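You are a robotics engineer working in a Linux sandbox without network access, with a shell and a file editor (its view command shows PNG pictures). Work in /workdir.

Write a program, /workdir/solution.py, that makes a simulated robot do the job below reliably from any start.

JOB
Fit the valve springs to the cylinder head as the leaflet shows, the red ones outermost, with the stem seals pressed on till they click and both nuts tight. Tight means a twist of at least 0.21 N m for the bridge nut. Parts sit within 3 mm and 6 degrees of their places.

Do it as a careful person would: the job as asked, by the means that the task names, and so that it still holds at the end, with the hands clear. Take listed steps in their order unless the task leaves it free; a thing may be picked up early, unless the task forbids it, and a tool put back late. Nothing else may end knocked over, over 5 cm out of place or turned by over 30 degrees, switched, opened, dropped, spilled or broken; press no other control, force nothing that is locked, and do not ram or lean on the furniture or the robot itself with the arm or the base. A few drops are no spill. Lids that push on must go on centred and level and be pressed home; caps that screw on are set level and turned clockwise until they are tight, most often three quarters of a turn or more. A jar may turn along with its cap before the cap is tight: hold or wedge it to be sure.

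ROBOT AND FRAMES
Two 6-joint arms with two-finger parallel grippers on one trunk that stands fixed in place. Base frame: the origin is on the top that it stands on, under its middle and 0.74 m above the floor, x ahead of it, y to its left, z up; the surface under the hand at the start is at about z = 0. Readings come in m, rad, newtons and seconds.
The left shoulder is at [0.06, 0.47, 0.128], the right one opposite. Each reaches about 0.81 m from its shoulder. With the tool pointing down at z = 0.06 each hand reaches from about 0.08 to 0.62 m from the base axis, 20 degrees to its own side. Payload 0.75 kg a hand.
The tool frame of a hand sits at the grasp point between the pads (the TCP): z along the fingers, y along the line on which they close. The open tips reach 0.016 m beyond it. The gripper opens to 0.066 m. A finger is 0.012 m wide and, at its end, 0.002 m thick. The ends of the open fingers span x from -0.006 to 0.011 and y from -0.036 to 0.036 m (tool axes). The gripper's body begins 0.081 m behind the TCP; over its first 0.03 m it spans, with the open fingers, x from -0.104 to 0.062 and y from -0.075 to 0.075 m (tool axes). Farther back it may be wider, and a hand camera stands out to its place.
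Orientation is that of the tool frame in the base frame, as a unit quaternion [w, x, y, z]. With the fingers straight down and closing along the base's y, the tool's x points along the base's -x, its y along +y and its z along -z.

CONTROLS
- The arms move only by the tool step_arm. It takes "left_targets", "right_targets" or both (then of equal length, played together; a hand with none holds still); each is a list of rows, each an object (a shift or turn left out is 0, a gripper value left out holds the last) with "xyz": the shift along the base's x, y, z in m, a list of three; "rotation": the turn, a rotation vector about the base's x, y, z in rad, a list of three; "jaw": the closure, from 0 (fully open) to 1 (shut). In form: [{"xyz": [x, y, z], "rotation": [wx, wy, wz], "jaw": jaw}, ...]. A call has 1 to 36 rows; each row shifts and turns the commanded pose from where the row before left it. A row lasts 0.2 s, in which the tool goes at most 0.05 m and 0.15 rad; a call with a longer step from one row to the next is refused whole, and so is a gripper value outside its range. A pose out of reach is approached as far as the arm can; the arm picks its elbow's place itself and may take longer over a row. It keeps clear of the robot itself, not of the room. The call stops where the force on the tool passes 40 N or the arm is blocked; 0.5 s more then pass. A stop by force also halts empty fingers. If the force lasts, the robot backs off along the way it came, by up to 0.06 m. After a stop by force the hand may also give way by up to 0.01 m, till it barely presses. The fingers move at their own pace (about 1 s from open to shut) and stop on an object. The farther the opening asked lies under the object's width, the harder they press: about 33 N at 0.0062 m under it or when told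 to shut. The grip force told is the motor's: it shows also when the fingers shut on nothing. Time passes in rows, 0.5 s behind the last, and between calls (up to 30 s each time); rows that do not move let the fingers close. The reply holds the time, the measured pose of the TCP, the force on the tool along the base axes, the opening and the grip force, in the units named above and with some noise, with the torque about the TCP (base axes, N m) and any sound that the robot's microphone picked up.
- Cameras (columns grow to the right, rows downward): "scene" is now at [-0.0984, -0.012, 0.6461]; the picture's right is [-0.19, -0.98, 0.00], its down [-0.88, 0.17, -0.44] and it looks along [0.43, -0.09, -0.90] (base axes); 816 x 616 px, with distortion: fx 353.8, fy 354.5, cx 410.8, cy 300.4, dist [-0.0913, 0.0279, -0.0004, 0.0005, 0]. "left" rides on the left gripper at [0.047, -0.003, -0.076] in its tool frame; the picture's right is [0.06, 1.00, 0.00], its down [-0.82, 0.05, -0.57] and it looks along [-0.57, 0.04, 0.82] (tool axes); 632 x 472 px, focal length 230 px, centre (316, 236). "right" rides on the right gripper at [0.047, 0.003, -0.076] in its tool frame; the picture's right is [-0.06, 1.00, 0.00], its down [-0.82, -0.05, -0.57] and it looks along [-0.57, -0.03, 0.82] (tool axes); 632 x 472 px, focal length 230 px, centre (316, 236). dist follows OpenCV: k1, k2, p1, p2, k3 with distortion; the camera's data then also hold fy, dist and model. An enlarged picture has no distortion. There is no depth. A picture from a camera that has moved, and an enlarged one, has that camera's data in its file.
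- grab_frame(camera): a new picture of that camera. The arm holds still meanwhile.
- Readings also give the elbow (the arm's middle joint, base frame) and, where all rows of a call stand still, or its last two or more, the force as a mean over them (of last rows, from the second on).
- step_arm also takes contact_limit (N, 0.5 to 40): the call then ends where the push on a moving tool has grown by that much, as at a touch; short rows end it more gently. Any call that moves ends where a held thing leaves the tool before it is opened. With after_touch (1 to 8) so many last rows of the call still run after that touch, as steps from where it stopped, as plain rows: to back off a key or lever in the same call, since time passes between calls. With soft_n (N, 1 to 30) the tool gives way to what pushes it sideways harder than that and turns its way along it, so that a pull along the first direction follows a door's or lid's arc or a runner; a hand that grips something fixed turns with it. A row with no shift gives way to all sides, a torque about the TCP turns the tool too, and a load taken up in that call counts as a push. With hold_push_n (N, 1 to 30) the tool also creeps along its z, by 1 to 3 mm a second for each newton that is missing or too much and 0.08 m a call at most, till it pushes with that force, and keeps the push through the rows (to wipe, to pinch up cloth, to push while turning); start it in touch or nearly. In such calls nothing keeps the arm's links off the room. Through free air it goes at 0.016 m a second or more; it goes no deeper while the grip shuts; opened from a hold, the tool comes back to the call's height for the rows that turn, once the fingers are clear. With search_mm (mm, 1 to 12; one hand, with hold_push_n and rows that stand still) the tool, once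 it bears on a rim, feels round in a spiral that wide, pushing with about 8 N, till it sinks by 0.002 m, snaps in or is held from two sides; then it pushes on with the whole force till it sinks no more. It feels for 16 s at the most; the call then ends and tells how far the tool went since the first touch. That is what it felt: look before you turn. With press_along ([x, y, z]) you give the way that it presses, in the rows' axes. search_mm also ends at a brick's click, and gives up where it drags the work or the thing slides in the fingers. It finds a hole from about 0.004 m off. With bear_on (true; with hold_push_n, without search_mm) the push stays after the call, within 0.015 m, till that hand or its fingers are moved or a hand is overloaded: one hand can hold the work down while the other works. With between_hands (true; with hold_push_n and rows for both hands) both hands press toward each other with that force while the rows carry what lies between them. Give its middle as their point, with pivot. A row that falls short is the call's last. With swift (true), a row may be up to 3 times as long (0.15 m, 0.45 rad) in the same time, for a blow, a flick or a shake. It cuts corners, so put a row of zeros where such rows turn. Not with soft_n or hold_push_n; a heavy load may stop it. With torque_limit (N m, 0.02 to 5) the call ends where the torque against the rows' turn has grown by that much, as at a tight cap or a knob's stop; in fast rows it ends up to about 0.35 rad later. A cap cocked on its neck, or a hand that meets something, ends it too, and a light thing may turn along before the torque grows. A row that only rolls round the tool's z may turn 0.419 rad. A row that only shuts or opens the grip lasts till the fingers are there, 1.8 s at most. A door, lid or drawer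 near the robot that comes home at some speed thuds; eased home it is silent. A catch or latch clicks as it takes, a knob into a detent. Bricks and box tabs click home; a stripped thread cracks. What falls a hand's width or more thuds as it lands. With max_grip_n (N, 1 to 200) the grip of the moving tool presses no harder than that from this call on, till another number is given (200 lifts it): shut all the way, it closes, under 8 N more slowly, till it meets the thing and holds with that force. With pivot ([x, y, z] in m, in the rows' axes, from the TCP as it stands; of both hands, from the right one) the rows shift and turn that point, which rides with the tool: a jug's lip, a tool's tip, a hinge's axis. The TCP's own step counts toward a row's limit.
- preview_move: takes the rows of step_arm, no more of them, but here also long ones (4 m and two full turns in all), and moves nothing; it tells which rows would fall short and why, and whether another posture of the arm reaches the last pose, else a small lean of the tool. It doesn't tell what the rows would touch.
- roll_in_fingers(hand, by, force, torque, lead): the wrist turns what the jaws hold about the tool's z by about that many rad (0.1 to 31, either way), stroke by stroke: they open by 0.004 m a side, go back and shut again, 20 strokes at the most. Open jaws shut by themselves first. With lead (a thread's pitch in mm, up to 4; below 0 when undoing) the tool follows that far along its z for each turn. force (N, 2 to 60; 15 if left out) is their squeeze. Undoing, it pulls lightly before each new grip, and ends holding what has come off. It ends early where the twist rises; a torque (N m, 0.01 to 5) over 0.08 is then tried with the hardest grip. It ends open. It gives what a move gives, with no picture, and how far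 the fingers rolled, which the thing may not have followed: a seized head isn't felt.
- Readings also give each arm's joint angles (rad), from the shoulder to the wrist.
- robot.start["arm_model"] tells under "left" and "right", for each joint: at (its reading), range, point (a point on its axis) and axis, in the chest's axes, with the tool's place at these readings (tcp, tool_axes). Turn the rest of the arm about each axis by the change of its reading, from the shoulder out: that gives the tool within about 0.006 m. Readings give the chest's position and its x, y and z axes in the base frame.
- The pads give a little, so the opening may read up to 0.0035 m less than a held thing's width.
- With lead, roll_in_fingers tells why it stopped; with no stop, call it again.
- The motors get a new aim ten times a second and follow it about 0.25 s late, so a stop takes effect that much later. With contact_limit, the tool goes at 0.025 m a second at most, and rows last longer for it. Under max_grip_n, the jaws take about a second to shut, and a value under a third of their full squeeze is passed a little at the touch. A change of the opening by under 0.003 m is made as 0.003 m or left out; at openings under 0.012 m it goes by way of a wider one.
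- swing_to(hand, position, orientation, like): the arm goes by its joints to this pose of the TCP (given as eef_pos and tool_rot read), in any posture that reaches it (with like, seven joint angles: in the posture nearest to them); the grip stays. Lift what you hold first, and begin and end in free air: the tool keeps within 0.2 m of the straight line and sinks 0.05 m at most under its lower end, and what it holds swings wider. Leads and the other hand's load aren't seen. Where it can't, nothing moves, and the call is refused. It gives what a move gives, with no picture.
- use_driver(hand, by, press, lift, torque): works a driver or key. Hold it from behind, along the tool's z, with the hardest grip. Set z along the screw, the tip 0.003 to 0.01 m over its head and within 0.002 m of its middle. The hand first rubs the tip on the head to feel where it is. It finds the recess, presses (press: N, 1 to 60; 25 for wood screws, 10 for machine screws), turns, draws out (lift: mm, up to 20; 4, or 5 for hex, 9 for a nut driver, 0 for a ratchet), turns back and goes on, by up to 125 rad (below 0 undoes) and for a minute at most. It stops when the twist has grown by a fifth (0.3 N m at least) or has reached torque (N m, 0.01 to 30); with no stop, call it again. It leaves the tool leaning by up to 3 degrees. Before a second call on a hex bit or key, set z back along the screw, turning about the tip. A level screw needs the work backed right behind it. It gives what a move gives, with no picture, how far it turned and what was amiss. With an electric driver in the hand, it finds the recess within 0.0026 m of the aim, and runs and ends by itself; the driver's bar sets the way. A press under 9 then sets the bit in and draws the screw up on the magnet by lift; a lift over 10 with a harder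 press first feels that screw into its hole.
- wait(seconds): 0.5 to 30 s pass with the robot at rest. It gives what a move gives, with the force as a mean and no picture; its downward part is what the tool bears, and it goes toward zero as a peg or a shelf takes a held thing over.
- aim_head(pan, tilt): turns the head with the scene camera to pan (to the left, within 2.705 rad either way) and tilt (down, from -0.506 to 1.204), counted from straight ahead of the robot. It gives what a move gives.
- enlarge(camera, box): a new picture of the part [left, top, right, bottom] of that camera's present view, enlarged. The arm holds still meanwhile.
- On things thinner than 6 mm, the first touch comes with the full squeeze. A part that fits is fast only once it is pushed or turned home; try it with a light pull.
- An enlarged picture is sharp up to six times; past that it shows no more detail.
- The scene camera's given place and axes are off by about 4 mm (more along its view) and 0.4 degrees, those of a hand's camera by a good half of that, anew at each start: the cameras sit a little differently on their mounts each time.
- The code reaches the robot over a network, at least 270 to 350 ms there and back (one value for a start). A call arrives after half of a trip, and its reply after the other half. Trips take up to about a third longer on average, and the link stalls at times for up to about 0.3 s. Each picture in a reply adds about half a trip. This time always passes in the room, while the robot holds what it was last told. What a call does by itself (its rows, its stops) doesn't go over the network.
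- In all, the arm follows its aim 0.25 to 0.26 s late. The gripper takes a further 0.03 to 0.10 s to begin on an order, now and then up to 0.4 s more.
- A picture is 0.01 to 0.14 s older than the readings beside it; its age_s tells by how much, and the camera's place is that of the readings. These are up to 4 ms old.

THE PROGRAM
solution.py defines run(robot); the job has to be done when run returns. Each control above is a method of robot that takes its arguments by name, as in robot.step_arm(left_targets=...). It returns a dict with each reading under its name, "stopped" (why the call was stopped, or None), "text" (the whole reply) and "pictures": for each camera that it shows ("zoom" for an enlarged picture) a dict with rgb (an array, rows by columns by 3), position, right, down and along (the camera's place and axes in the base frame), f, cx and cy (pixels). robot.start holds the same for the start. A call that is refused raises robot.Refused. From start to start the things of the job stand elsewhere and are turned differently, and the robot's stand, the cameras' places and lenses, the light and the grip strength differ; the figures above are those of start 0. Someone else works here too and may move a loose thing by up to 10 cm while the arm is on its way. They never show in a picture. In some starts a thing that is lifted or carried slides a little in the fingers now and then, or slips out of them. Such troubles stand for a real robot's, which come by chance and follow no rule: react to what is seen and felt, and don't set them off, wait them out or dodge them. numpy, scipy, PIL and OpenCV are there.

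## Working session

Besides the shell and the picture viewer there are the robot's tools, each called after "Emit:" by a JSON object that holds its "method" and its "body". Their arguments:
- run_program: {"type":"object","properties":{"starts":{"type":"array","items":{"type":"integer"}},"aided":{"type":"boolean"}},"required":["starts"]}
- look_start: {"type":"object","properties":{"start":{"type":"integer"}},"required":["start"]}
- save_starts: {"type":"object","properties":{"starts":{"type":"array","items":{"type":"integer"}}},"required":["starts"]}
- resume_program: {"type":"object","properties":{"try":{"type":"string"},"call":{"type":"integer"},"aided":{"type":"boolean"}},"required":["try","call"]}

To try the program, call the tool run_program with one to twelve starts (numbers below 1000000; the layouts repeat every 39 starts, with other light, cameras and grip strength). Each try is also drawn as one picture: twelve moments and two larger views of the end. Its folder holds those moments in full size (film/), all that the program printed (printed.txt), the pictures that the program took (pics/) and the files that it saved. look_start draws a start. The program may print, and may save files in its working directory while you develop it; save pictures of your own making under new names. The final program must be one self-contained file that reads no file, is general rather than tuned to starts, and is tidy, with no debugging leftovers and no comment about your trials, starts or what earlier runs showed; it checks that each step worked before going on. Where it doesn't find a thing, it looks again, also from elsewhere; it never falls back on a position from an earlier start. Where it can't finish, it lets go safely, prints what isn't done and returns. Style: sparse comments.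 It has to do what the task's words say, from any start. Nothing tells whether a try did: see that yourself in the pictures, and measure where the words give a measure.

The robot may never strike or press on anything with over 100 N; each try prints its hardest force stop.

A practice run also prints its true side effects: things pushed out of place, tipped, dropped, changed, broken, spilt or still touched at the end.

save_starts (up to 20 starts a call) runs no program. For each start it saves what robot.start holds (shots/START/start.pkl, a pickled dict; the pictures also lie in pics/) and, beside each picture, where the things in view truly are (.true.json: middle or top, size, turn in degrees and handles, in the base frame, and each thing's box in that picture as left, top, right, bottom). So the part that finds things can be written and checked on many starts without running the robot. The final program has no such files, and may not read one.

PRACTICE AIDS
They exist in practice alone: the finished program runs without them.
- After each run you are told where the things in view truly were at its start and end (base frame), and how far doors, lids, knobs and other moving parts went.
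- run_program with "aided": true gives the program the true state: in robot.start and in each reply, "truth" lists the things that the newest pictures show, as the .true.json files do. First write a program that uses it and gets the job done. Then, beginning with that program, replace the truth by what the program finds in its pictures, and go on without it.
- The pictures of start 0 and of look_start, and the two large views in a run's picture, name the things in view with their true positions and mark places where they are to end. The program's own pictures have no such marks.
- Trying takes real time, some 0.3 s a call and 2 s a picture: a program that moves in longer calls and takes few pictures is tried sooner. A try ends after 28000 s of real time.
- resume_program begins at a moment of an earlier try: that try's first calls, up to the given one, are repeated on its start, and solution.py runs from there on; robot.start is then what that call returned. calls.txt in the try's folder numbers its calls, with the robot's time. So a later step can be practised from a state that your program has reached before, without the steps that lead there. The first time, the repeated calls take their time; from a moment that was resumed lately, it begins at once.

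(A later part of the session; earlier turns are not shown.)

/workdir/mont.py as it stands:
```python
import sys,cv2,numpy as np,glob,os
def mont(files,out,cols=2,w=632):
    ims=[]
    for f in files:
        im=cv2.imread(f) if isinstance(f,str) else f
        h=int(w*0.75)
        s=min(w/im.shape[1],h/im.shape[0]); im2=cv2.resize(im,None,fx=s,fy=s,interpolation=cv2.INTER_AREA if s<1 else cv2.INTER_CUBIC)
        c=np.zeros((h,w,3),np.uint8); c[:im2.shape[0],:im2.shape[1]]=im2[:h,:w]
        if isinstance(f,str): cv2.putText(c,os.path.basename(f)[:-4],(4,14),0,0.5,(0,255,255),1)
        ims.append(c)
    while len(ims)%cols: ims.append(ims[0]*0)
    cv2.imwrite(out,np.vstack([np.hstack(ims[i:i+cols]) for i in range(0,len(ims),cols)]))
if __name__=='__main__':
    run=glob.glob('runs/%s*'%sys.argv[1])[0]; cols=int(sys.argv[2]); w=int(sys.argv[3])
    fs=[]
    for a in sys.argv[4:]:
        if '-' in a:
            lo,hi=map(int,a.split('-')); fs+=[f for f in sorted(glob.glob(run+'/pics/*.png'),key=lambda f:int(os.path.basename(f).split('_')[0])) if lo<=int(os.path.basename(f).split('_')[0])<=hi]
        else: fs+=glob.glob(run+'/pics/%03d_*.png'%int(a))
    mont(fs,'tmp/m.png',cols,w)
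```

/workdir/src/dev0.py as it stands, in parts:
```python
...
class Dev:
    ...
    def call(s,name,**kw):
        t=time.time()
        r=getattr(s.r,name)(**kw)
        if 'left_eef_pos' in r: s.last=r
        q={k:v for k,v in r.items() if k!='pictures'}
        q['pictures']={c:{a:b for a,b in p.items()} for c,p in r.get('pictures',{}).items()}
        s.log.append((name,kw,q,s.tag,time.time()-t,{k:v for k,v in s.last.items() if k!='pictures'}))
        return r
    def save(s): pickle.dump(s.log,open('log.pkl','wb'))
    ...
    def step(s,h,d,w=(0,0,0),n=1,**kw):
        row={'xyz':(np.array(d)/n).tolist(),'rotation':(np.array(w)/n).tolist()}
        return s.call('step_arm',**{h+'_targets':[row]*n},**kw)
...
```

View /workdir/tmp/m.png

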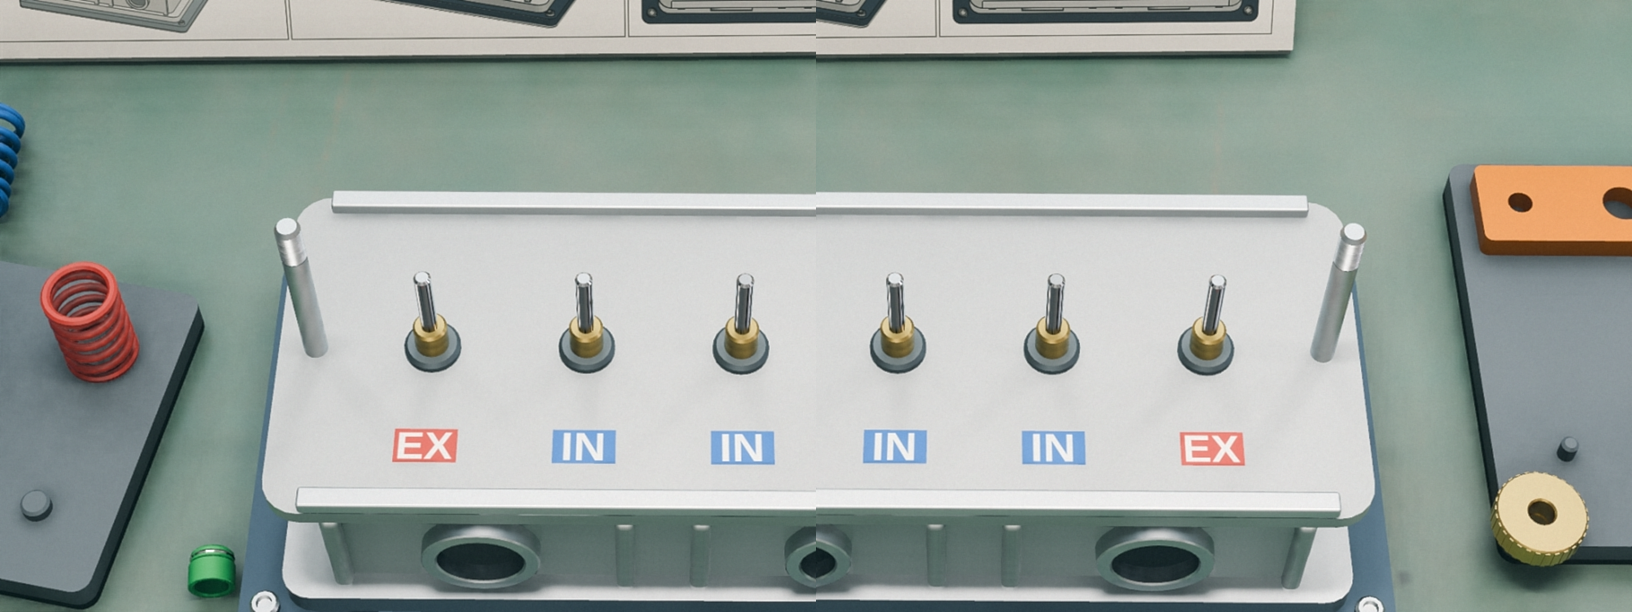

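```bash
cd /workdir; python3 - <<'E'
import pickle,glob,numpy as np
L=pickle.load(open(glob.glob('runs/005*/log.pkl')[0],'rb'))
def ray(p,u,v): return p['along']+p['right']*(u-p['cx'])/p['f']+p['down']*(v-p['cy'])/p['f']
a=L[142][2]['pictures']['zoom']; b=L[143][2]['pictures']['zoom']
def atx(p,u,v,x): d=ray(p,u,v); return p['position']+d*(x-p['position'][0])/d[0]
def atz(p,u,v,z): d=ray(p,u,v); return p['position']+d*(z-p['position'][2])/d[2]
t1=atz(a,287.5,228,0.141); t2=atz(b,1353.5-816,233,0.141); print(t1,t2); x=(t1[0]+t2[0])/2
x=t1[0]
for n,u,v in (('studbase',316,348),('thread',293,256),('stemtop',422,277),('guidetop',429,325),('seat',432.5,345),('seatb',433,349),('stem2',583.5,278),('stem3',745,280)): print(n,atx(a,u,v,x))
z=atx(a,316,348,x)[2]
for n,u,v in (('l',393.5,429),('l',457.5,429.5),('l',456,462.5),('l',391,462),('l2',553,430),('l2',615,464),('rail',297,508),('rail',334,212),('deck',263,480),('seatL',405,347),('seatR',461,347)): print(n,atz(a,u,v,z))
E
```

```text
[0.26956463 0.1119422  0.141     ] [ 0.26784188 -0.1143853   0.141     ]
studbase [0.26956463 0.11261841 0.07193485]
thread [0.26956463 0.11244167 0.12591966]
stemtop [0.26956463 0.07406011 0.11426393]
guidetop [0.26956463 0.07440615 0.0861632 ]
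seat [0.26956463 0.07436737 0.073862  ]
seatb [0.26956463 0.0744249  0.07135758]
stem2 [0.26956463 0.02394693 0.11375922]
stem3 [ 0.26956463 -0.02624496  0.11268653]
l [0.23947543 0.08503487 0.07193485]
l [0.23931067 0.06464225 0.07193485]
l [0.22748532 0.06444126 0.07193485]
l [0.22764627 0.0849381  0.07193485]
l2 [0.23915398 0.03422735 0.07193485]
l2 [0.2269937  0.01432859 0.07193485]
rail [0.21153712 0.11292957 0.07193485]
rail [0.32385341 0.11169465 0.07193485]
deck [0.22126481 0.12457544 0.07193485]
seatL [0.26996953 0.08355536 0.07193485]
seatR [0.26998418 0.06524535 0.07193485]
```

```bash
cd /workdir; cat > src/a_geom.py <<'E'
import itertools

import cv2
import numpy as np
from scipy import ndimage
from scipy.spatial.transform import Rotation

MM = 0.001
DEG = np.pi / 180
EX, EY, UP = np.eye(3)
DOWN = np.diag([-1.0, 1.0, -1.0])


# ---------------------------------------------------------------- geometry

def unit(v):
    return v / (np.linalg.norm(v, axis=-1, keepdims=True) + 1e-12)


def turn(vector):
    return Rotation.from_rotvec(vector).as_matrix()


def turn_vector(rot):
    return Rotation.from_matrix(rot).as_rotvec()


def frame(rot=np.eye(3), pos=(0, 0, 0)):
    pose = np.eye(4)
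    pose[:3, :3], pose[:3, 3] = rot, pos
    return pose


def inv(pose):
    return frame(pose[:3, :3].T, -pose[:3, :3].T @ pose[:3, 3])


def carry(pose, points):
    return np.asarray(points) @ pose[:3, :3].T + pose[:3, 3]


def shifted(pose, by):
    return frame(pose[:3, :3], pose[:3, 3] + by)


def angle(a, b):
    return np.arccos(np.clip(unit(a) @ unit(b), -1, 1))


def shortest_turn(a, b):
    normal = np.cross(a, b)
    if np.linalg.norm(normal) < 1e-9:
        normal = np.cross(a, (0.6, 0.64, 0.48))
    return turn(unit(normal) * angle(a, b))


def axis_frame(axis, pos):
    return frame(shortest_turn(UP, axis), pos)


def twist(goal, pose):
    """Shift and turn that take pose to goal."""
    return np.r_[goal[:3, 3] - pose[:3, 3], turn_vector(goal[:3, :3] @ pose[:3, :3].T)]


def twisted(pose, by):
    return frame(turn(by[3:]) @ pose[:3, :3], pose[:3, 3] + by[:3])
E
cat > cal.py <<'E'
import pickle,glob,sys
exec(open('/workdir/src/a_geom.py').read())
from scipy.optimize import least_squares
from mont import mont
class Shot:
    def __init__(s,p):
        s.rgb=p['rgb']; s.f=p['f']; s.c=np.array([p['cx'],p['cy']])-0.5
        s.pose=frame(Rotation.from_matrix(np.c_[p['right'],p['down'],p['along']]).as_matrix(),p['position'])
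        s.img=cv2.GaussianBlur(s.rgb.astype(np.float32),(0,0),0.8)
    def px(s,P): return P[...,:2]/P[...,2:]*s.f+s.c
def edges(M,eye,gap=1.0):
    P=[];T=[];I=[]
    for k,(x,y,z,r) in enumerate(M.get('circles',[])):
        a=np.linspace(0,2*np.pi,M.get('nc',36),endpoint=False)
        P.append(np.c_[x+r*np.cos(a),y+r*np.sin(a),z+0*a]);T.append(np.c_[-np.sin(a),np.cos(a),0*a]);I+=[k]*len(a)
    for k,(x,y,r,z0,z1,n) in enumerate(M.get('walls',[])):
        d=eye[:2]-(x,y); b=np.arctan2(d[1],d[0]); c=np.arccos(min(1,r/np.linalg.norm(d)))
        for a in (b-c,b+c):
            z=z0+(z1-z0)*(np.arange(n)+0.5)/n
            P.append(np.c_[0*z+x+r*np.cos(a),0*z+y+r*np.sin(a),z]);T.append(np.tile(UP,(n,1)));I+=[100+k]*n
    for k,(a,b,n) in enumerate(M.get('lines',[])):
        a=np.array(a,float);b=np.array(b,float);t=(np.arange(n)+1)/(n+1)
        P.append(a+t[:,None]*(b-a));T.append(np.tile(unit(b-a),(n,1)));I+=[200+k]*n
    return np.vstack(P),np.vstack(T),np.array(I)
def visible(M,P,eye,s=0.12):
    ok=np.ones(len(P),bool); d=eye-P
    for x,y,ri,ro,z0,z1 in M.get('solids',[]):
        ta=(z0+s-P[:,2])/d[:,2]; tb=(z1-s-P[:,2])/d[:,2]
        t0=np.maximum(np.minimum(ta,tb),0); t1=np.minimum(np.maximum(ta,tb),1)
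        o=P[:,:2]-(x,y); tm=np.clip(-(o*d[:,:2]).sum(1)/(d[:,:2]**2).sum(1),t0,t1)
        rad=lambda t: np.linalg.norm(o+t[:,None]*d[:,:2],axis=1)
        ok&=~((t0<t1)&(rad(tm)<ro-s)&(np.maximum(rad(t0),rad(t1))>ri+s*(ri>0)))
    return ok
def match(sh,pose,M,reach,thr=3):
    eye=inv(pose)[:3,3]; P,T,I=edges(M,eye); ok=visible(M,P,eye)
    Q=carry(pose,P); uv=sh.px(Q); t=unit(sh.px(carry(pose,P+0.01*T))-uv); n=np.c_[-t[:,1],t[:,0]]
    H,W=sh.rgb.shape[:2]; ok&=(Q[:,2]>10)&(uv[:,0]>reach+2)&(uv[:,0]<W-reach-3)&(uv[:,1]>reach+2)&(uv[:,1]<H-reach-3)
    s=np.arange(-reach-1,reach+1.01,0.5); pr=0
    for l in (-1,0,1):
        g=(uv[:,None]+s[None,:,None]*n[:,None]+l*t[:,None]).astype(np.float32)
        pr=pr+cv2.remap(sh.img,g[...,0],g[...,1],cv2.INTER_LINEAR)/3
    d=np.linalg.norm(pr[:,2:]-pr[:,:-2],axis=2); s=s[1:-1]
    pk=(d[:,1:-1]>=d[:,2:])&(d[:,1:-1]>d[:,:-2])
    sc=np.where(pk,np.sqrt(d[:,1:-1])*np.exp(-0.5*(s[1:-1]/(reach*0.6))**2),0); j=sc.argmax(1)+1; i=np.arange(len(j))
    a,b,c=d[i,j-1],d[i,j],d[i,j+1]; off=s[j]+0.25*(a-c)/np.minimum(a-2*b+c,-1e-6)
    ok&=(sc.max(1)>0)&(b>thr)&(pr.sum(2).max(1)>200)
    return dict(ok=ok,uv=uv+off[:,None]*n,n=n,I=I,P=P)
def resid(sh,pose,M,m):
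    P,T,I=edges(M,inv(pose)[:3,3]); ok=m['ok']
    return ((sh.px(carry(pose,P[ok]))-m['uv'][ok])*m['n'][ok]).sum(1)
def fitpose(sh,pose,M,reaches):
    for r in reaches:
        m=match(sh,pose,M,r)
        x=least_squares(lambda x:resid(sh,twisted(pose,x*[1,1,1,.01,.01,.01]),M,m),np.zeros(6),loss='cauchy',f_scale=max(0.3,r/6)).x
        pose=twisted(pose,x*[1,1,1,.01,.01,.01])
    return pose
def draw(sh,pose,M,k=1):
    im=cv2.resize(sh.rgb[...,::-1],None,fx=k,fy=k,interpolation=cv2.INTER_CUBIC); eye=inv(pose)[:3,3]; P,T,I=edges(M,eye); ok=visible(M,P,eye)
    for u in (sh.px(carry(pose,P[ok]))+0.5)*k-0.5:
        if abs(u).max()<5000: cv2.circle(im,tuple((u*16).round().astype(int).tolist()),12,(255,0,255),-1,cv2.LINE_AA,4)
    return im
def bundle(shots,poses,make,g,free,reaches):
    from scipy.sparse import lil_matrix
    for r in reaches:
        M=make(g); ms=[match(s,p,M,r) for s,p in zip(shots,poses)]; nf=len(free)
        def un(x): 
            h=dict(g); h.update({k:g[k]+x[i] for i,k in enumerate(free)})
            return h,[twisted(p,x[nf+6*i:nf+6*i+6]*[1,1,1,.01,.01,.01]) for i,p in enumerate(poses)]
        def f(x):
            h,ps=un(x); M=make(h)
            return np.concatenate([resid(s,p,M,m) for s,p,m in zip(shots,ps,ms)]+[x*0.01])
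        n=[m['ok'].sum() for m in ms]; N=nf+6*len(shots); S=lil_matrix((sum(n)+N,N)); S[:,:nf]=1; o=0
        for i,k in enumerate(n): S[o:o+k,nf+6*i:nf+6*i+6]=1; o+=k
        for i in range(N): S[o+i,i]=1
        x=np.zeros(N)
        from scipy.optimize._numdiff import approx_derivative
        for it in range(5):
            e=f(x); J=approx_derivative(f,x,sparsity=S,abs_step=1e-4,method='2-point').toarray(); w=1/(1+(e/max(0.3,r/6))**2)
            x=x-np.linalg.solve(J.T@(J*w[:,None]),J.T@(w*e))
        g,poses=un(x); print(r,'med',np.median(abs(f(x))).round(3),{k:round(float(g[k]),2) for k in free})
    return g,poses
def mm(T): return frame(T[:3,:3],T[:3,3]*1000)
def head(g):
    C=[];W=[];Ln=[];S=[]
    for y in (-75,-25,25,75):
        C+=[(0,y,g['seat_h'],g['seat_r']),(0,y,0,g['seat_r']),(0,y,g['guide_h'],g['guide_r']),(0,y,g['stem_h'],g['stem_rt'])]
        W+=[(0,y,g['guide_r'],3,13,4),(0,y,g['stem_r'],16,40,8)]
        S+=[(0,y,0,g['seat_r'],0,g['seat_h']),(0,y,0,g['guide_r'],0,g['guide_h']),(0,y,0,g['stem_r'],0,g['stem_h']-0.5)]
        c=[(g['lab_x']+a*g['lab_h'],y+b*g['lab_w'],g['lab_z']) for a,b in ((1,1),(1,-1),(-1,-1),(-1,1))]
        Ln+=[(c[i],c[(i+1)%4],12) for i in range(4)]
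    for y in (-g['stud_y'],g['stud_y']):
        C+=[(0,y,g['stud_h'],g['stud_rt']),(0,y,0,g['stud_r'])]; W+=[(0,y,g['stud_r'],3,50,12),(0,y,g['thr_r'],56,66,4)]; S+=[(0,y,0,g['stud_r'],0,g['stud_h']-1)]
    return dict(circles=C,walls=W,lines=Ln,solids=S,nc=24)
G=dict(seat_h=2,seat_r=9,guide_h=14,guide_r=5.5,stem_h=42,stem_r=2.75,stem_rt=2.3,lab_x=-36,lab_h=6,lab_w=10,lab_z=0.1,stud_y=113,stud_h=69,stud_r=4,thr_r=4,stud_rt=3)
def label_pose(sh,guess):
    a=sh.img; R,Gc,B=a[...,0],a[...,1],a[...,2]; obj=[];img=[]
    for mask,ys in (((R-B>50)&(R-Gc>50),(-75,75)),((B-R>45)&(B-Gc>15),(-25,25))):
        n,lab,st,ce=cv2.connectedComponentsWithStats(cv2.morphologyEx(mask.astype(np.uint8),cv2.MORPH_CLOSE,np.ones((7,7))))
        for y in ys:
            q=sh.px(carry(guess,[-36,y,0])); d=np.linalg.norm(ce-q,axis=1)+1e3*(st[:,4]<60); d[0]=1e9; k=d.argmin()
            if d[k]<0.13*sh.f and st[k,0]>0 and st[k,1]>0 and st[k,0]+st[k,2]<a.shape[1]: obj.append([-36,y,0]); img.append(ce[k])
    obj=np.array(obj,float); img=np.array(img)
    f=lambda x: np.r_[(sh.px(carry(twisted(guess,x),obj))-img).ravel(),x[:3]/10,x[3:]/0.05]
    return twisted(guess,least_squares(f,np.zeros(6)).x),len(obj)
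E
cat > cal_head.py <<'E'
from cal import *
L=pickle.load(open(glob.glob('runs/005*/log.pkl')[0],'rb'))
idx=[i for i,l in enumerate(L) if l[2]['pictures'] and i>=104 and i!=140]
shots=[];poses=[];keep=[]
Hd=frame(pos=(275,0,72))
for i in idx:
    sh=Shot(list(L[i][2]['pictures'].values())[0]); g=inv(mm(sh.pose))@Hd
    try: p,n=label_pose(sh,g)
    except Exception as e: print(i,'fail'); continue
    if n<2: print(i,n); continue
    M=head(G); p=fitpose(sh,p,dict(lines=M['lines'],circles=M['circles'][:16:4]),(8,5,3)); p=fitpose(sh,p,M,(4,3,2))
    e=resid(sh,p,M,match(sh,p,M,2)); print(i,n,len(e),np.median(abs(e)).round(2))
    if np.median(abs(e))<0.45: shots.append(sh);poses.append(p);keep.append(i)
g,poses=bundle(shots,poses,head,G,[k for k in G if k!='lab_z'],(3,2,1.5,1.5))
mont([draw(s,p,head(g),2) for s,p in zip(shots,poses)][1:12:3],'tmp/m.png',2,900)
for i,s,p in zip(keep,shots,poses):
    cam=Hd@inv(p); d=twist(cam,mm(s.pose)); print(i,d[:3].round(1),np.degrees(d[3:]).round(2))
E
python3 cal_head.py
```

```text
104 4 677 0.33
105 3 532 0.32
108 4 658 0.35
109 2 439 0.3
112 2 428 0.32
113 3 419 0.29
116 3 699 0.36
117 4 611 0.42
120 2 470 0.29
121 2 466 0.33
124 3 521 0.31
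125 3 518 0.35
128 fail
129 fail
132 4 651 0.33
133 3 496 0.34
136 4 726 0.35
137 4 680 0.32
141 4 721 0.3
142 3 510 0.33
143 3 508 0.31
146 4 687 0.29
147 3 601 0.3
150 4 710 0.31
151 4 662 0.38
154 3 441 0.31
155 3 424 0.34
158 fail
159 fail
162 3 625 0.4
163 3 480 0.36
3 med 0.342 {'seat_h': 1.38, 'seat_r': 9.16, 'guide_h': 13.15, 'guide_r': 5.43, 'stem_h': 42.0, 'stem_r': 2.54, 'stem_rt': 2.23, 'lab_x': -36.04, 'lab_h': 5.97, 'lab_w': 9.9, 'stud_y': 113.07, 'stud_h': 68.68, 'stud_r': 3.84, 'thr_r': 3.89, 'stud_rt': 3.02}
2 med 0.247 {'seat_h': 0.98, 'seat_r': 9.16, 'guide_h': 12.98, 'guide_r': 5.48, 'stem_h': 42.11, 'stem_r': 2.53, 'stem_rt': 2.19, 'lab_x': -36.04, 'lab_h': 5.97, 'lab_w': 9.9, 'stud_y': 113.08, 'stud_h': 68.63, 'stud_r': 3.85, 'thr_r': 3.92, 'stud_rt': 3.01}
1.5 med 0.23 {'seat_h': 0.44, 'seat_r': 9.16, 'guide_h': 12.97, 'guide_r': 5.51, 'stem_h': 42.15, 'stem_r': 2.53, 'stem_rt': 2.17, 'lab_x': -36.05, 'lab_h': 5.97, 'lab_w': 9.9, 'stud_y': 113.09, 'stud_h': 68.59, 'stud_r': 3.85, 'thr_r': 3.93, 'stud_rt': 3.01}
1.5 med 0.237 {'seat_h': 0.18, 'seat_r': 9.18, 'guide_h': 12.92, 'guide_r': 5.52, 'stem_h': 42.12, 'stem_r': 2.52, 'stem_rt': 2.16, 'lab_x': -36.07, 'lab_h': 5.97, 'lab_w': 9.9, 'stud_y': 113.1, 'stud_h': 68.54, 'stud_r': 3.86, 'thr_r': 3.93, 'stud_rt': 3.0}
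104 [-0.4 -2.1  0.8] [-0.49  0.33  3.98]
105 [-0.7 -1.5  1.2] [-0.65  0.21  3.97]
108 [-0.7 -1.8  1.3] [-0.56  0.25  3.93]
109 [-0.8 -1.8  1.3] [-0.58  0.17  3.97]
112 [ 2.1 -1.2  1.6] [-0.83  0.26  3.91]
113 [ 1.6 -1.5  1.3] [-0.72  0.09  3.94]
116 [2.9 0.4 2.2] [-0.93 -0.16  4.05]
117 [0.7 1.  2.2] [-1.07 -0.82  3.9 ]
120 [-2.9 -0.5  0.1] [-0.43  0.11  3.99]
121 [-2.8 -0.6  0.2] [-0.42  0.15  3.96]
124 [-4.3  0.3  0.3] [ 0.06 -0.15  3.95]
125 [-3.7  0.9  0.2] [-0.1   0.    3.98]
132 [-1.3 -1.8 -1.5] [-0.64 -1.54  3.86]
133 [-0.7 -1.6 -1.3] [-0.66 -1.33  3.87]
136 [-1.3 -1.2  0.7] [-0.74  0.08  3.87]
137 [-1.  -1.6  0.7] [-0.64  0.11  3.94]
141 [ 4.   0.4 -4.6] [-0.14 -0.35  0.34]
142 [ 2.8  0.1 -5.3] [-0.11 -0.47  0.34]
143 [ 2.8  1.4 -5.4] [-0.22 -0.48  0.3 ]
146 [ 0.6 -2.  -5.3] [-0.59 -2.11  0.37]
147 [ 0.8 -2.  -5.1] [-0.58 -2.08  0.37]
150 [-0.4 -3.3 -4.8] [-0.39 -2.33  0.41]
151 [-0.4 -3.1 -4.8] [-0.47 -2.35  0.39]
154 [ 0.4 -4.8 -4.5] [-0.33 -2.08  0.36]
155 [ 0.1 -4.7 -4.6] [-0.35 -2.17  0.3 ]
162 [-0.7 -4.5 -4.3] [-0.09 -1.88  0.38]
163 [-0.9 -4.1 -4.2] [-0.24 -1.94  0.38]
```

View /workdir/tmp/m.png

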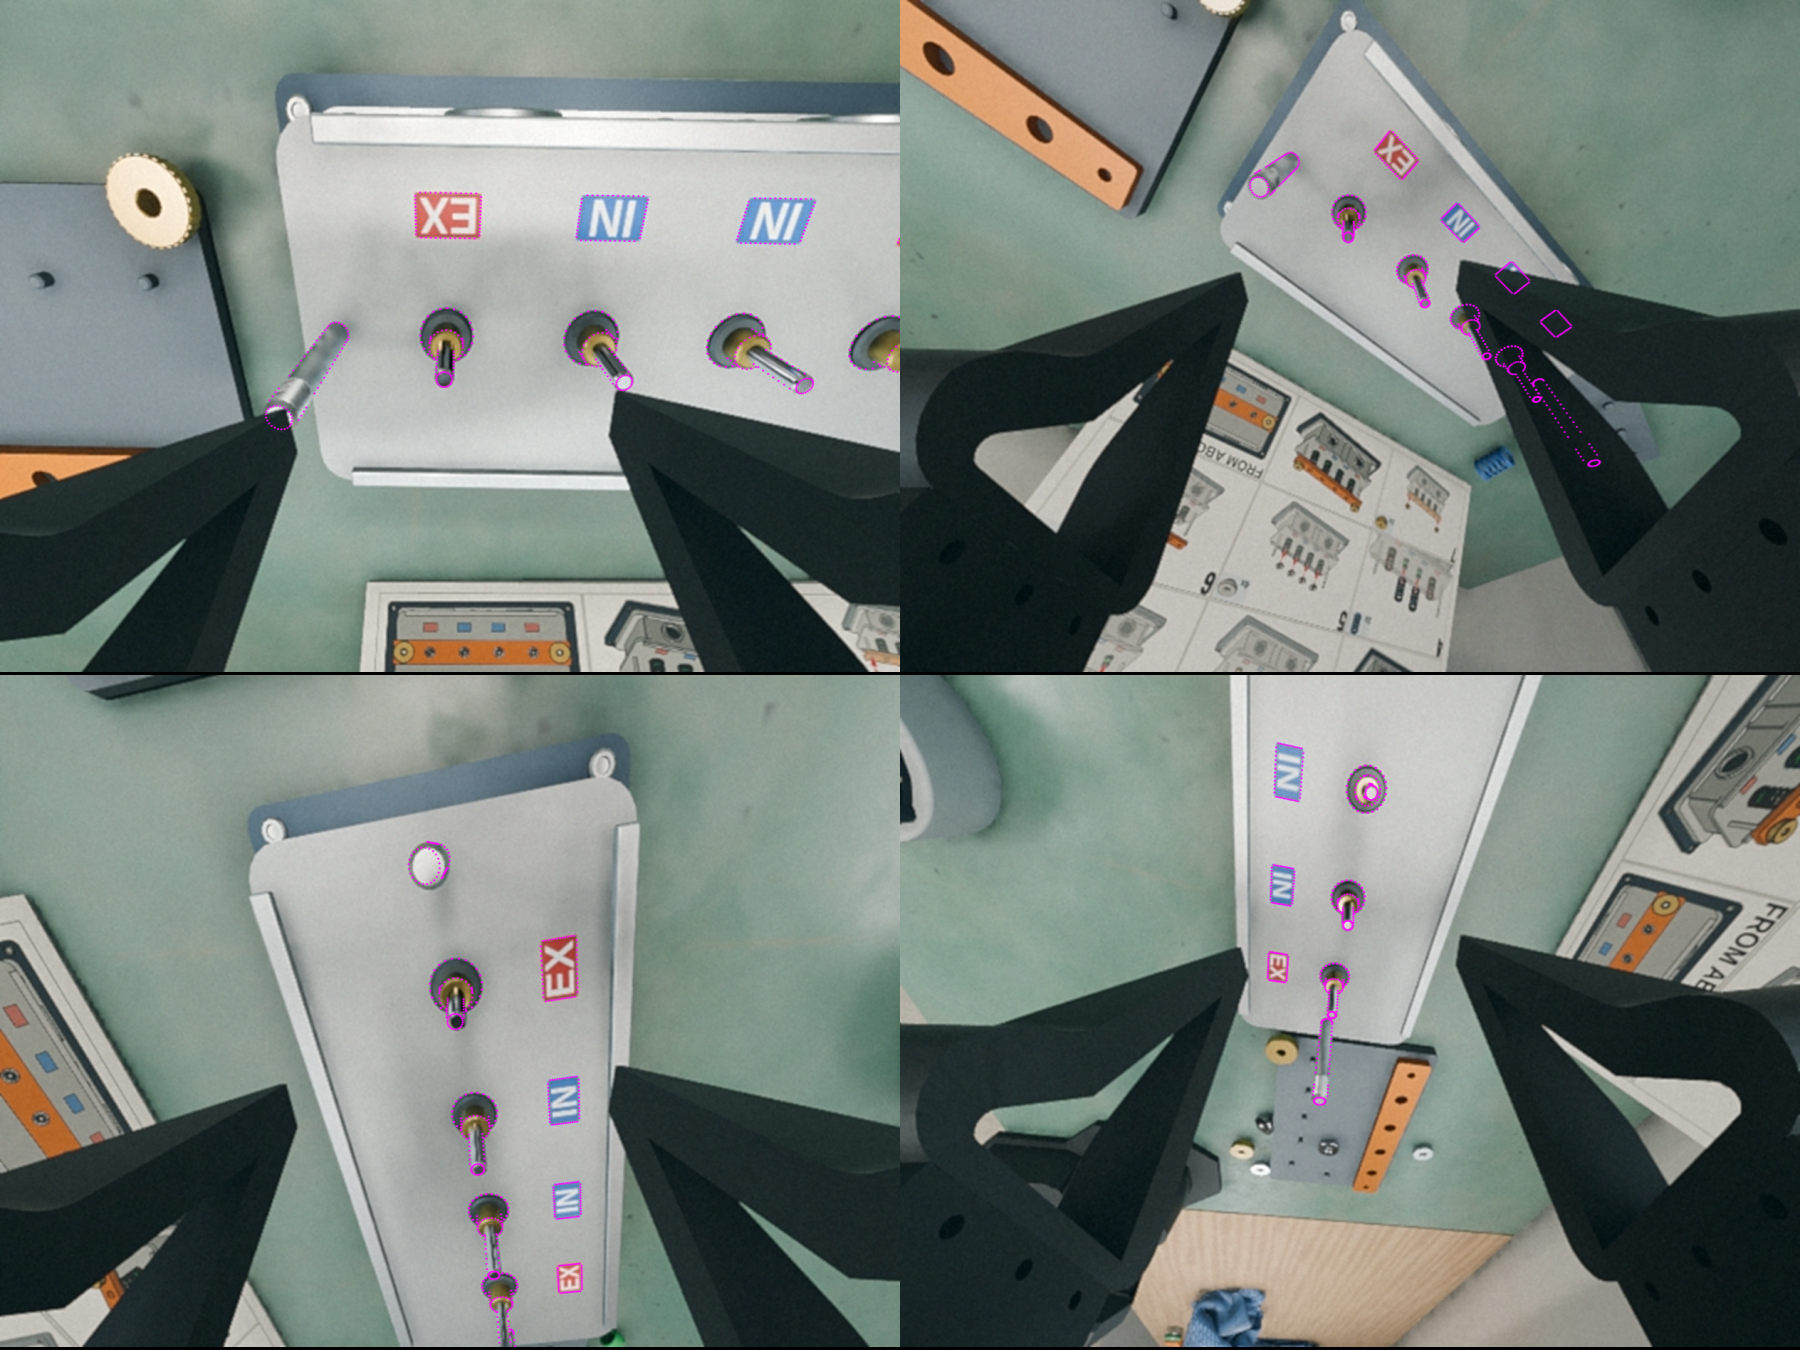

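```bash
cd /workdir; cat > kin.py <<'E'
exec(open('/workdir/src/a_geom.py').read())
UPPER,BEND,FORE,WRIST=0.30585,0.19596,0.300,0.1997
def Rz(a): c,s=np.cos(a),np.sin(a); return np.array([[c,-s,0],[s,c,0],[0,0,1]])
def Ry(a): c,s=np.cos(a),np.sin(a); return np.array([[c,0,s],[0,1,0],[-s,0,c]])
def sh(h): return np.array([0.06,0.47 if h=='left' else -0.47,0.128])
def fk(h,q):
    A=Rz(q[0]); e=sh(h)+A@Ry(q[1]+BEND)@UP*UPPER; B=A@Ry(q[1]+q[2]); w=e+B[:,2]*FORE
    R=B@Rz(q[3])@Ry(q[4])@Rz(q[5]); return frame(R,w+R[:,2]*WRIST)
def ik(h,T):
    w=T[:3,3]-T[:3,2]*WRIST-sh(h); r=np.hypot(w[0],w[1]); d=np.linalg.norm(w)
    q1=np.arctan2(w[1],w[0]); el=np.arccos(np.clip((d*d-UPPER**2-FORE**2)/(2*UPPER*FORE),-1,1))
    a=np.arctan2(r,w[2])-np.arctan2(FORE*np.sin(el),UPPER+FORE*np.cos(el))
    M=(Rz(q1)@Ry(a+el)).T@T[:3,:3]
    return np.array([q1,a-BEND,el+BEND,np.arctan2(M[1,2],M[0,2]),np.arccos(M[2,2]),np.arctan2(M[2,1],-M[2,0])])
def jac(h,q):
    T=fk(h,q); return np.array([twist(fk(h,q+1e-6*e),T)/1e-6 for e in np.eye(6)]).T
def qm(q): return Rotation.from_quat([q[1],q[2],q[3],q[0]]).as_matrix()
def read(r,h):
    s=-1 if h=='left' else 1
    return frame(qm(r[h+'_tool_rot']),r[h+'_eef_pos']), np.array(r[h+'_joint angles'])[[0,1,3,4,5,6]]*[s,1,1,s,1,s]
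E
cat > an1.py <<'E'
from kin import *
import pickle,glob
np.set_printoptions(suppress=True,linewidth=200,precision=1)
L=pickle.load(open(glob.glob('runs/005*/log.pkl')[0],'rb'))
st=pickle.load(open('shots/0/start.pkl','rb'))
cmd={h:read(st,h)[0] for h in('left','right')}
E=[];Tau=[]
for i,l in enumerate(L):
    if l[0]!='step_arm': continue
    h='left' if 'left_targets' in l[1] else 'right'
    for row in l[1][h+'_targets']: cmd[h]=twisted(cmd[h],np.r_[row['xyz'],row['rotation']])
    T,q=read(l[2],h); qi=ik(h,T); e=ik(h,cmd[h])-qi; tau=jac(h,qi).T@np.r_[l[2][h+'_wrist_force'],l[2][h+'_torque']]
    if i>100 or i%6==0: print(i,h[0],'ik-q',(qi-q)*1000,'e',e*1000,'tau',(tau).round(2)*10)
    if h=='right':E.append(e);Tau.append(tau)
E=np.array(E);Tau=np.array(Tau)
for j in range(6):
    k,b=np.polyfit(E[:,j],Tau[:,j],1); print(j,'Kp %.1f b %.2f'%(k,b),'res %.3f'%np.std(Tau[:,j]-k*E[:,j]-b),np.percentile(E[:,j]*1000,[2,10,50,90,98]))
E
python3 an1.py
```

```text
0 r ik-q [-0.7 -0.6  1.  -1.  -1.2  0.4] e [  8.3 -11.6   7.8  -1.   -7.8   6.2] tau [ -4.7  -8.5 -22.5  -2.  -16.3  -0.2]
6 r ik-q [ 0.8  0.8  0.4 -1.2  0.2 -0.1] e [  2.8  -1.2 -15.1  -4.7   2.9   4.6] tau [ 3.1 12.2  9.   1.7  1.   0.3]
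12 r ik-q [ 0.6 -0.6  0.8 -0.3 -0.2 -0.3] e [ -0.7   4.2 -18.9  -4.6   5.8   1.1] tau [ 4.3 10.5 13.9  2.1  6.7  0.4]
18 r ik-q [-0.8 -1.5  1.5 -0.9 -1.1  1.1] e [ 6.  -4.6 -6.8 -2.1  1.6  5.8] tau [ -2.4  -4.5 -15.1  -0.9 -11.2  -0.3]
24 r ik-q [ 0.2  0.7 -0.1 -0.7 -0.   2. ] e [  5.3 -10.2  -4.9  -0.4   1.7   5.3] tau [  0.4  -8.4 -21.1   0.2 -14.2  -0.4]
30 r ik-q [-0.8  1.   0.   0.3 -0.7  1.1] e [ -0.6  -3.6 -10.   -1.4  -2.4  -0.7] tau [-1.6  8.7 10.1 -0.4  4.1  0.2]
36 r ik-q [ 1.2 -0.7  2.7 -0.8 -1.9  3.1] e [ -5.3   7.7 -23.6  -0.2   7.   -5.3] tau [ 1.4 12.6 17.3  0.8  8.7  0.3]
42 r ik-q [ 1.1 -1.5  4.4 -1.1 -2.7  2.9] e [ -0.9  17.1 -24.3  -0.    7.2  -0.9] tau [-0.4  1.2 14.8  0.2 13.   0.2]
48 r ik-q [ 0.6 -0.5  1.4 -1.1 -0.7  2.4] e [-3.8 -2.4  8.   0.  -5.6 -3.8] tau [ -0.   -8.9 -13.9   0.3  -7.9   0.1]
54 r ik-q [-0.7 -0.2  0.9 -0.7 -0.2  1.2] e [ -3.8 -12.9   2.4  -0.3  -3.   -1.8] tau [ -0.2  -3.6 -18.2   0.6 -14.3   0.6]
60 r ik-q [-0.8 -0.5 -0.8  0.3 -0.4  1.2] e [ -3.5  -6.3 -11.   -1.2   1.2  -1.6] tau [-3.3  3.4  0.2 -1.1 -2.3  0.6]
66 r ik-q [-1.3  1.6 -1.7 -0.   2.9  0.6] e [  1.4  13.3 -17.5  -1.    1.5   3.3] tau [-3.5  9.7 19.  -1.5 12.  -0.2]
72 r ik-q [-0.5  1.3 -2.2 -0.   1.7  1.4] e [  0.6  11.8 -15.4  -1.    0.9   2.5] tau [ 2.6  1.2 15.1  1.5 13.   0.1]
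78 r ik-q [-1.2  0.7  1.  -0.2 -2.8  0.6] e [ 1.3 10.2 -3.7 -0.8 -0.2  3.3] tau [ 1.3 -6.  -9.4  0.4 -4.9 -0.3]
84 r ik-q [-0.8 -0.9  0.6  0.7 -0.2  1.1] e [ 0.9  8.5 -4.  -1.7 -0.9  2.8] tau [ 1.1 -6.1 -5.   0.4 -0.9 -0.1]
90 r ik-q [-0.2  0.6 -1.2 -0.1  0.9  1.7] e [ 0.3  5.9 -0.7 -0.9 -3.4  2.3] tau [ 1.1 -5.3 -8.   0.6 -4.1 -0.2]
96 r ik-q [-0.5 -0.9  0.9 -0.9 -3.4  1.3] e [  0.6   8.3 -16.6  -0.1   3.8   2.6] tau [-0.6  5.1 14.1 -0.3  9.7 -0.4]
102 r ik-q [ 0.5 -0.  -1.6 -1.1  0.5  1.6] e [-3.3 -9.4  4.6  1.2 -5.9 -5.4] tau [ -3.2   0.9 -14.2  -1.5 -11.6   0.7]
103 r ik-q [ 0.4 -1.4  0.3 -2.  -0.4  0.4] e [-7.2 -5.1 -2.3  1.3 -3.3 -3.3] tau [ -2.2  -5.  -18.2  -0.7 -11.7   0.7]
106 r ik-q [-0.1 -0.8  1.5  0.1 -0.5  0.7] e [-0.6 -5.4  7.8 -0.3 -9.7  5.4] tau [  5.1   1.7 -12.    2.5  -9.1   0.5]
107 r ik-q [-0.5 -0.5  1.   0.1 -0.2  1.3] e [ 7.1 -4.5  6.  -2.5 -5.2  9.4] tau [ -1.   -0.6 -15.8  -0.7 -11.   -0.8]
110 r ik-q [ 0.4 -0.9  0.5 -0.   0.   2.4] e [ 12.4  15.6 -15.8 -16.6  -5.3   0.4] tau [-0.6  4.  13.1 -0.4  8.   0.6]
111 r ik-q [ 0.1 -1.  -0.8 -0.2  0.5  2.7] e [ 14.6  18.4 -19.7 -19.4  -4.2   5. ] tau [-0.9  3.2 15.3 -0.2 11.   0.3]
114 r ik-q [-0.2 -1.5  1.7 -0.4 -1.8 -1.2] e [ 13.7  -3.6  14.6 -26.8 -34.5   3.8] tau [-1.5  3.4 15.8 -0.4 10.7  0.2]
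115 r ik-q [ 0.1  0.3  0.9  0.7 -0.7  2.8] e [ 16.2 -19.1  26.3 -27.8 -32.4   9.2] tau [  0.5  -7.  -15.4   0.9  -8.5   0.2]
118 r ik-q [-1.2 -0.7  0.7  0.9 -1.2  0.2] e [-1.7 10.  -8.2 14.3 -6.5  4.2] tau [ 0.6  5.1 14.8  0.4  9.  -0.5]
119 r ik-q [-0.4 -0.1 -0.8 -1.1  1.5  1.8] e [-11.7  -7.4   4.   15.4  -9.2  -0.9] tau [  2.5  -3.4 -16.6   0.9 -11.3  -0.1]
122 r ik-q [-0.5 -1.4  2.7  0.6 -1.4  0.4] e [ -4.1   1.7   0.5  23.1 -23.3  -3.4] tau [-2.9  8.3 18.5 -1.3 12.6 -0.4]
123 r ik-q [-0.5  3.1 -4.2 -1.4  3.2  1.5] e [ -4.6  -5.   12.4  24.7 -30.6  -8.9] tau [-0.4  8.4 18.3 -0.3 13.   0.5]
126 r ik-q [-0.4  1.2 -0.8 -1.8  0.4  3.5] e [  1.9  -5.2 -11.   -2.4   2.8  -7.9] tau [  1.8   1.6 -14.1  -1.4 -11.6   0.5]
127 r ik-q [-0.6 -0.6  1.2  0.2 -2.7  0. ] e [ 5.4 -6.4 -5.4 -6.6  1.3 11.9] tau [  3.6   1.3 -15.   -2.1 -12.1  -0.6]
130 r ik-q [ 1.7 -0.7 -0.1 -2.1  0.2  4.4] e [ -9.   22.8 -39.3  11.7  16.9 -12.9] tau [ 5.4  6.3 18.2  0.4 12.3  0.4]
131 r ik-q [-0.4 -0.6  1.   0.  -1.1  2. ] e [ -4.1  21.5 -40.3   3.3  16.3  -5. ] tau [ 2.5  9.6 19.3 -1.2 11.3  0.3]
134 r ik-q [ 0.5  0.  -0.6 -1.2  0.   1.8] e [  7.2  -0.5 -29.2  -7.7  16.6   3.1] tau [-3.4  7.1  4.6 -1.2 -0.2 -0.3]
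135 r ik-q [-0.4 -0.3 -0.1 -1.4 -0.8  0.7] e [  6.3   0.9 -17.1  -1.6  13.1   2.6] tau [  2.   -6.4 -17.2   0.7 -10.5  -0.6]
138 r ik-q [ 1.3 -0.4 -0.  -1.1 -1.3 -0.1] e [ 18.2   8.7  22.2 -12.5 -17.1  17.3] tau [ 1.1  0.5 -5.8  1.1 -4.5  0.4]
139 r ik-q [ 0.4 -0.5  0.7 -1.5 -0.5  1.1] e [ 28.5  21.7  19.9 -19.4 -20.4  27.7] tau [ 0.1 -2.1 -4.4  0.2 -0.3 -0.7]
144 l ik-q [ 0.1 -1.3  1.4  0.7 -1.9  1.2] e [  3.2  12.6 -32.7  -6.7   3.3   1.1] tau [-2.6  2.7 17.2 -1.2 12.7  0.5]
145 l ik-q [-0.1  0.3 -1.   1.2 -0.8 -0.9] e [  7.7   6.6 -27.3 -13.1   5.    5.3] tau [-3.3  4.3 18.2 -1.2 12.9  0.3]
148 l ik-q [ 0.9  0.1 -0.1  1.1 -0.1 -1.1] e [  3.6  26.9 -58.5 -11.5  17.2   1.1] tau [ 7.6  5.2 18.4  3.9 14.1  0.8]
149 l ik-q [ 0.9  0.4  1.   2.1 -1.2 -1.1] e [  2.1  17.6 -45.6 -11.5  18.    1.5] tau [ 8.1  4.1 17.   3.3 13.4  0.4]
152 l ik-q [ 0.9 -2.   2.3  0.1 -1.  -2. ] e [  4.  -17.4  -5.8   0.7   3.   14. ] tau [ -3.9   1.1 -16.7  -1.4 -14.3  -0.6]
153 l ik-q [-1.  -0.3  0.8 -0.2  0.2 -0.4] e [  4.7 -15.2  -6.7   0.5   4.5   6.4] tau [ -3.5  -1.7 -18.5  -2.2 -13.7  -0.9]
156 l ik-q [-0.  -0.1  0.5  2.1 -1.7 -2.3] e [  2.6   8.3 -11.1  -6.2   2.7   0.2] tau [ 2.  -7.4 -4.6  2.  -0.1  0.4]
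157 l ik-q [ 0.1  1.  -1.2 -0.4  0.2  1.7] e [  5.6   1.4 -14.2  -6.8  -6.4  -2.8] tau [ 4.9  5.9 17.  -0.9 10.3  1. ]
160 l ik-q [-0.8  0.6  0.2  0.2 -0.7 -0.2] e [ 11.2   3.3 -18.4 -21.4  -2.8  23.2] tau [-4.1  9.3 20.3 -0.4 12.6 -0.6]
161 l ik-q [-0.2  1.1 -0.9 -0.1  1.  -0.9] e [ 10.3   2.  -18.4 -20.1  -1.   25.7] tau [-6.9  2.6 15.8 -1.  11.8 -0.4]
0 Kp -7.7 b 0.02 res 0.247 [-7.4 -4.7  0.5  7.2 16.5]
1 Kp 25.5 b 0.11 res 0.590 [-13.9  -9.8   2.   11.8  21.5]
2 Kp -69.2 b -0.58 res 1.135 [-30.4 -20.9  -8.2   4.6  20.2]
3 Kp -0.3 b 0.01 res 0.111 [-20.3  -5.6  -0.9   0.8  16.4]
4 Kp 7.8 b -0.09 res 0.955 [-30.8  -6.2   1.    6.   16.3]
5 Kp -4.1 b 0.01 res 0.033 [-8.1 -3.8  2.4  6.6 12.6]
```

```bash
cd /workdir; cat src/dev0.py - > solution.py <<'E'
def run(robot):
    d=Dev(robot); h='right'
    def show(t):
        p,R=d.pose(h); print('%-10s'%t,np.round(p*1000,1),np.round(Rot.from_matrix(R@DOWN.T).as_rotvec()*1000,1),d.last[h+'_wrist_force'],d.last[h+'_torque'],d.last['clock'])
    show('start')
    d.step(h,[0,-0.04,-0.04],n=2); show('move')
    for i in range(4): d.call('wait',seconds=1); show('wait')
    d.call('wait',seconds=6); show('wait6')
    for i in range(4): d.step(h,[0,0,0]); show('zero')
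    for v in ([0.04,0,0],[0,-0.04,0],[0,0,0.03]):
        for i in range(3):
            d.step(h,v,n=2); show('out'); d.step(h,-np.array(v),n=2); show('back')
        d.call('wait',seconds=2); show('wait2')
    for w in ([0,0,0.5],[0.3,0,0],[0,-0.3,0]):
        for i in range(3):
            d.step(h,[0,0,0],w,n=4); show('rot'); d.step(h,[0,0,0],-np.array(w),n=4); show('back')
        d.call('wait',seconds=2); show('wait2')
    for i in range(3):
        d.step(h,[0,0,-0.03],n=10); show('slowdown'); d.step(h,[0,0,0.03],n=10); show('slowup')
    d.save()
E
```

```text
(no output)
```

Emit:
{"method": "run_program", "body": {"starts": [0]}}

```text
start 0: the program ran to its end; ended at 105 s after 58 calls; force stops 0; side effects: none; picture: runs/006_start0/film.png
truly, at the start (base frame, m): red valve spring middle [0.353, 0.301, 0.034], turned 160.0 degrees; spring retainer middle [0.306, -0.347, 0.019], turned -149.0 degrees; blue valve spring middle [0.293, 0.257, 0.034], turned 153.0 degrees; spring retainer middle [0.225, -0.33, 0.008], turned 178.0 degrees; blue valve spring middle [0.394, 0.26, 0.013], turned 91.0 degrees; spring retainer middle [0.221, -0.436, 0.005], turned -91.0 degrees; red valve spring middle [0.308, 0.2, 0.034], turned -101.0 degrees; spring retainer middle [0.434, -0.358, 0.005], turned -41.0 degrees; spring bridge middle [0.37, -0.315, 0.019], turned -90.0 degrees; stem seal middle [0.227, 0.151, 0.007], turned 96.0 degrees; stem seal middle [0.28, 0.343, 0.021], turned 0.0 degrees; stem seal middle [0.312, 0.411, 0.007], turned -84.0 degrees; stem seal middle [0.196, 0.216, 0.007], turned 39.0 degrees; bridge nut middle [0.24, -0.189, 0.022], turned -25.0 degrees; bridge nut middle [0.197, -0.387, 0.008], turned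 21.0 degrees; twin head middle [0.275, 0.0, 0.071], turned -90.0 degrees
truly, at the end (base frame, m): red valve spring middle [0.353, 0.301, 0.034], turned 160.0 degrees; spring retainer middle [0.306, -0.347, 0.019], turned -149.0 degrees; blue valve spring middle [0.293, 0.257, 0.034], turned 153.0 degrees; spring retainer middle [0.225, -0.33, 0.008], turned 178.0 degrees; blue valve spring middle [0.394, 0.26, 0.013], turned 91.0 degrees; spring retainer middle [0.221, -0.436, 0.005], turned -91.0 degrees; red valve spring middle [0.308, 0.2, 0.034], turned -101.0 degrees; spring retainer middle [0.434, -0.358, 0.005], turned -41.0 degrees; spring bridge middle [0.37, -0.315, 0.019], turned -90.0 degrees; stem seal middle [0.227, 0.151, 0.007], turned 96.0 degrees; stem seal middle [0.28, 0.343, 0.021], turned 0.0 degrees; stem seal middle [0.312, 0.411, 0.007], turned -84.0 degrees; stem seal middle [0.196, 0.216, 0.007], turned 39.0 degrees; bridge nut middle [0.24, -0.189, 0.022], turned -25.0 degrees; bridge nut middle [0.197, -0.387, 0.008], turned 21.0 degrees; twin head middle [0.275, 0.0, 0.071], turned -90.0 degrees
.05, 0.06, 0.05] 50.3
rot        [285.1 -65.7 195. ] [-16.2  18.2 499.1] [0.2, 2.4, 0.6] [0.06, -0.02, -0.08] 52.0
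back       [285.1 -65.8 195. ] [-20.  14.  16.] [1.8, 2.4, 1.0] [-0.01, -0.01, 0.05] 53.6
rot        [284.9 -66.2 194.6] [-20.2  18.2 503.5] [1.8, 4.4, 1.0] [0.06, -0.03, -0.08] 55.2
back       [284.5 -65.9 193.4] [-20.  16.  20.] [2.3, 2.8, -0.3] [-0.07, -0.06, 0.06] 56.8
rot        [284.3 -66.8 193.6] [-20.2  22.2 505.4] [0.9, 1.2, -1.6] [0.01, 0.02, -0.05] 58.5
back       [284.  -67.5 194.6] [-28.  18.  20.] [-1.1, -2.6, -1.5] [0.04, -0.02, 0.05] 60.1
wait2      [284.1 -67.1 195. ] [-26.  18.  16.] [-0.6, 0.6, -0.5] [-0.06, 0.02, 0.04] 62.9
rot        [283.5 -65.2 193.6] [272.8  10.    6. ] [2.9, 5.1, 1.1] [-0.05, -0.01, -0.04] 64.5
back       [285.3 -69.2 199.2] [-8. 10.  8.] [-2.3, -4.9, -1.9] [0.04, 0.01, 0.06] 66.1
rot        [283.5 -64.9 192.4] [268.8  16.   10. ] [2.6, 4.0, 1.1] [-0.03, 0.0, -0.05] 67.8
back       [286.5 -70.4 197.1] [-12.  10.   8.] [-2.9, -5.2, -2.1] [0.04, 0.03, 0.04] 69.4
rot        [285.2 -64.5 192.7] [270.8  16.   10. ] [3.8, 3.8, 1.0] [-0.04, 0.05, -0.05] 71.0
back       [285.8 -69.3 198.7] [-10.  14.   8.] [-1.8, -5.1, -2.1] [0.04, 0.01, 0.05] 72.7
wait2      [285.7 -69.2 198.4] [-12.  12.   8.] [-2.4, -5.0, -1.4] [0.07, 0.02, 0.06] 75.5
rot        [286.8 -66.  192.1] [ -28.1 -280.9   14. ] [2.2, 5.3, 1.3] [-0.05, 0.07, 0.05] 77.1
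back       [283.6 -67.9 197.9] [-18.   6.  12.] [-3.0, -5.1, -1.5] [0.03, -0.01, -0.04] 78.7
rot        [286.3 -66.  192.9] [ -28.1 -279.    16.1] [3.3, 6.9, 1.8] [-0.05, 0.04, 0.06] 80.4
back       [283.4 -67.4 197.6] [-20.   8.  12.] [-2.3, -5.3, -2.2] [-0.01, -0.03, 0.0] 82.0
rot        [286.9 -65.3 192. ] [ -28.1 -279.    14. ] [2.5, 4.3, 0.4] [0.0, 0.05, 0.02] 83.6
back       [283.6 -67.3 197.9] [-16.   4.   8.] [-3.3, -4.5, -1.9] [0.04, -0.07, -0.04] 85.3
wait2      [283.5 -67.  198.1] [-16.   6.   8.] [-3.0, -3.7, -1.9] [0.05, -0.06, -0.05] 88.1
slowdown   [283.9 -65.9 172.1] [-8.  2.  6.] [1.0, 1.8, 1.8] [-0.04, 0.01, -0.05] 90.9
slowup     [283.4 -67.4 196.5] [-18.   6.   8.] [-3.3, -4.2, -2.5] [0.02, -0.07, 0.0] 93.8
slowdown   [283.7 -66.5 170.4] [-12.   4.   6.] [1.3, 1.5, 0.8] [-0.08, 0.01, -0.03] 96.6
slowup     [283.5 -67.6 196. ] [-20.   6.   6.] [-2.9, -3.4, -1.7] [0.05, -0.01, -0.04] 99.4
slowdown   [283.8 -66.1 170.9] [-8.  6.  8.] [1.2, 1.6, 2.1] [-0.08, 0.02, -0.03] 102.2
slowup     [283.  -67.7 196.9] [-18.  12.   8.] [-2.4, -3.9, -1.7] [0.02, -0.07, 0.0] 105.1
```

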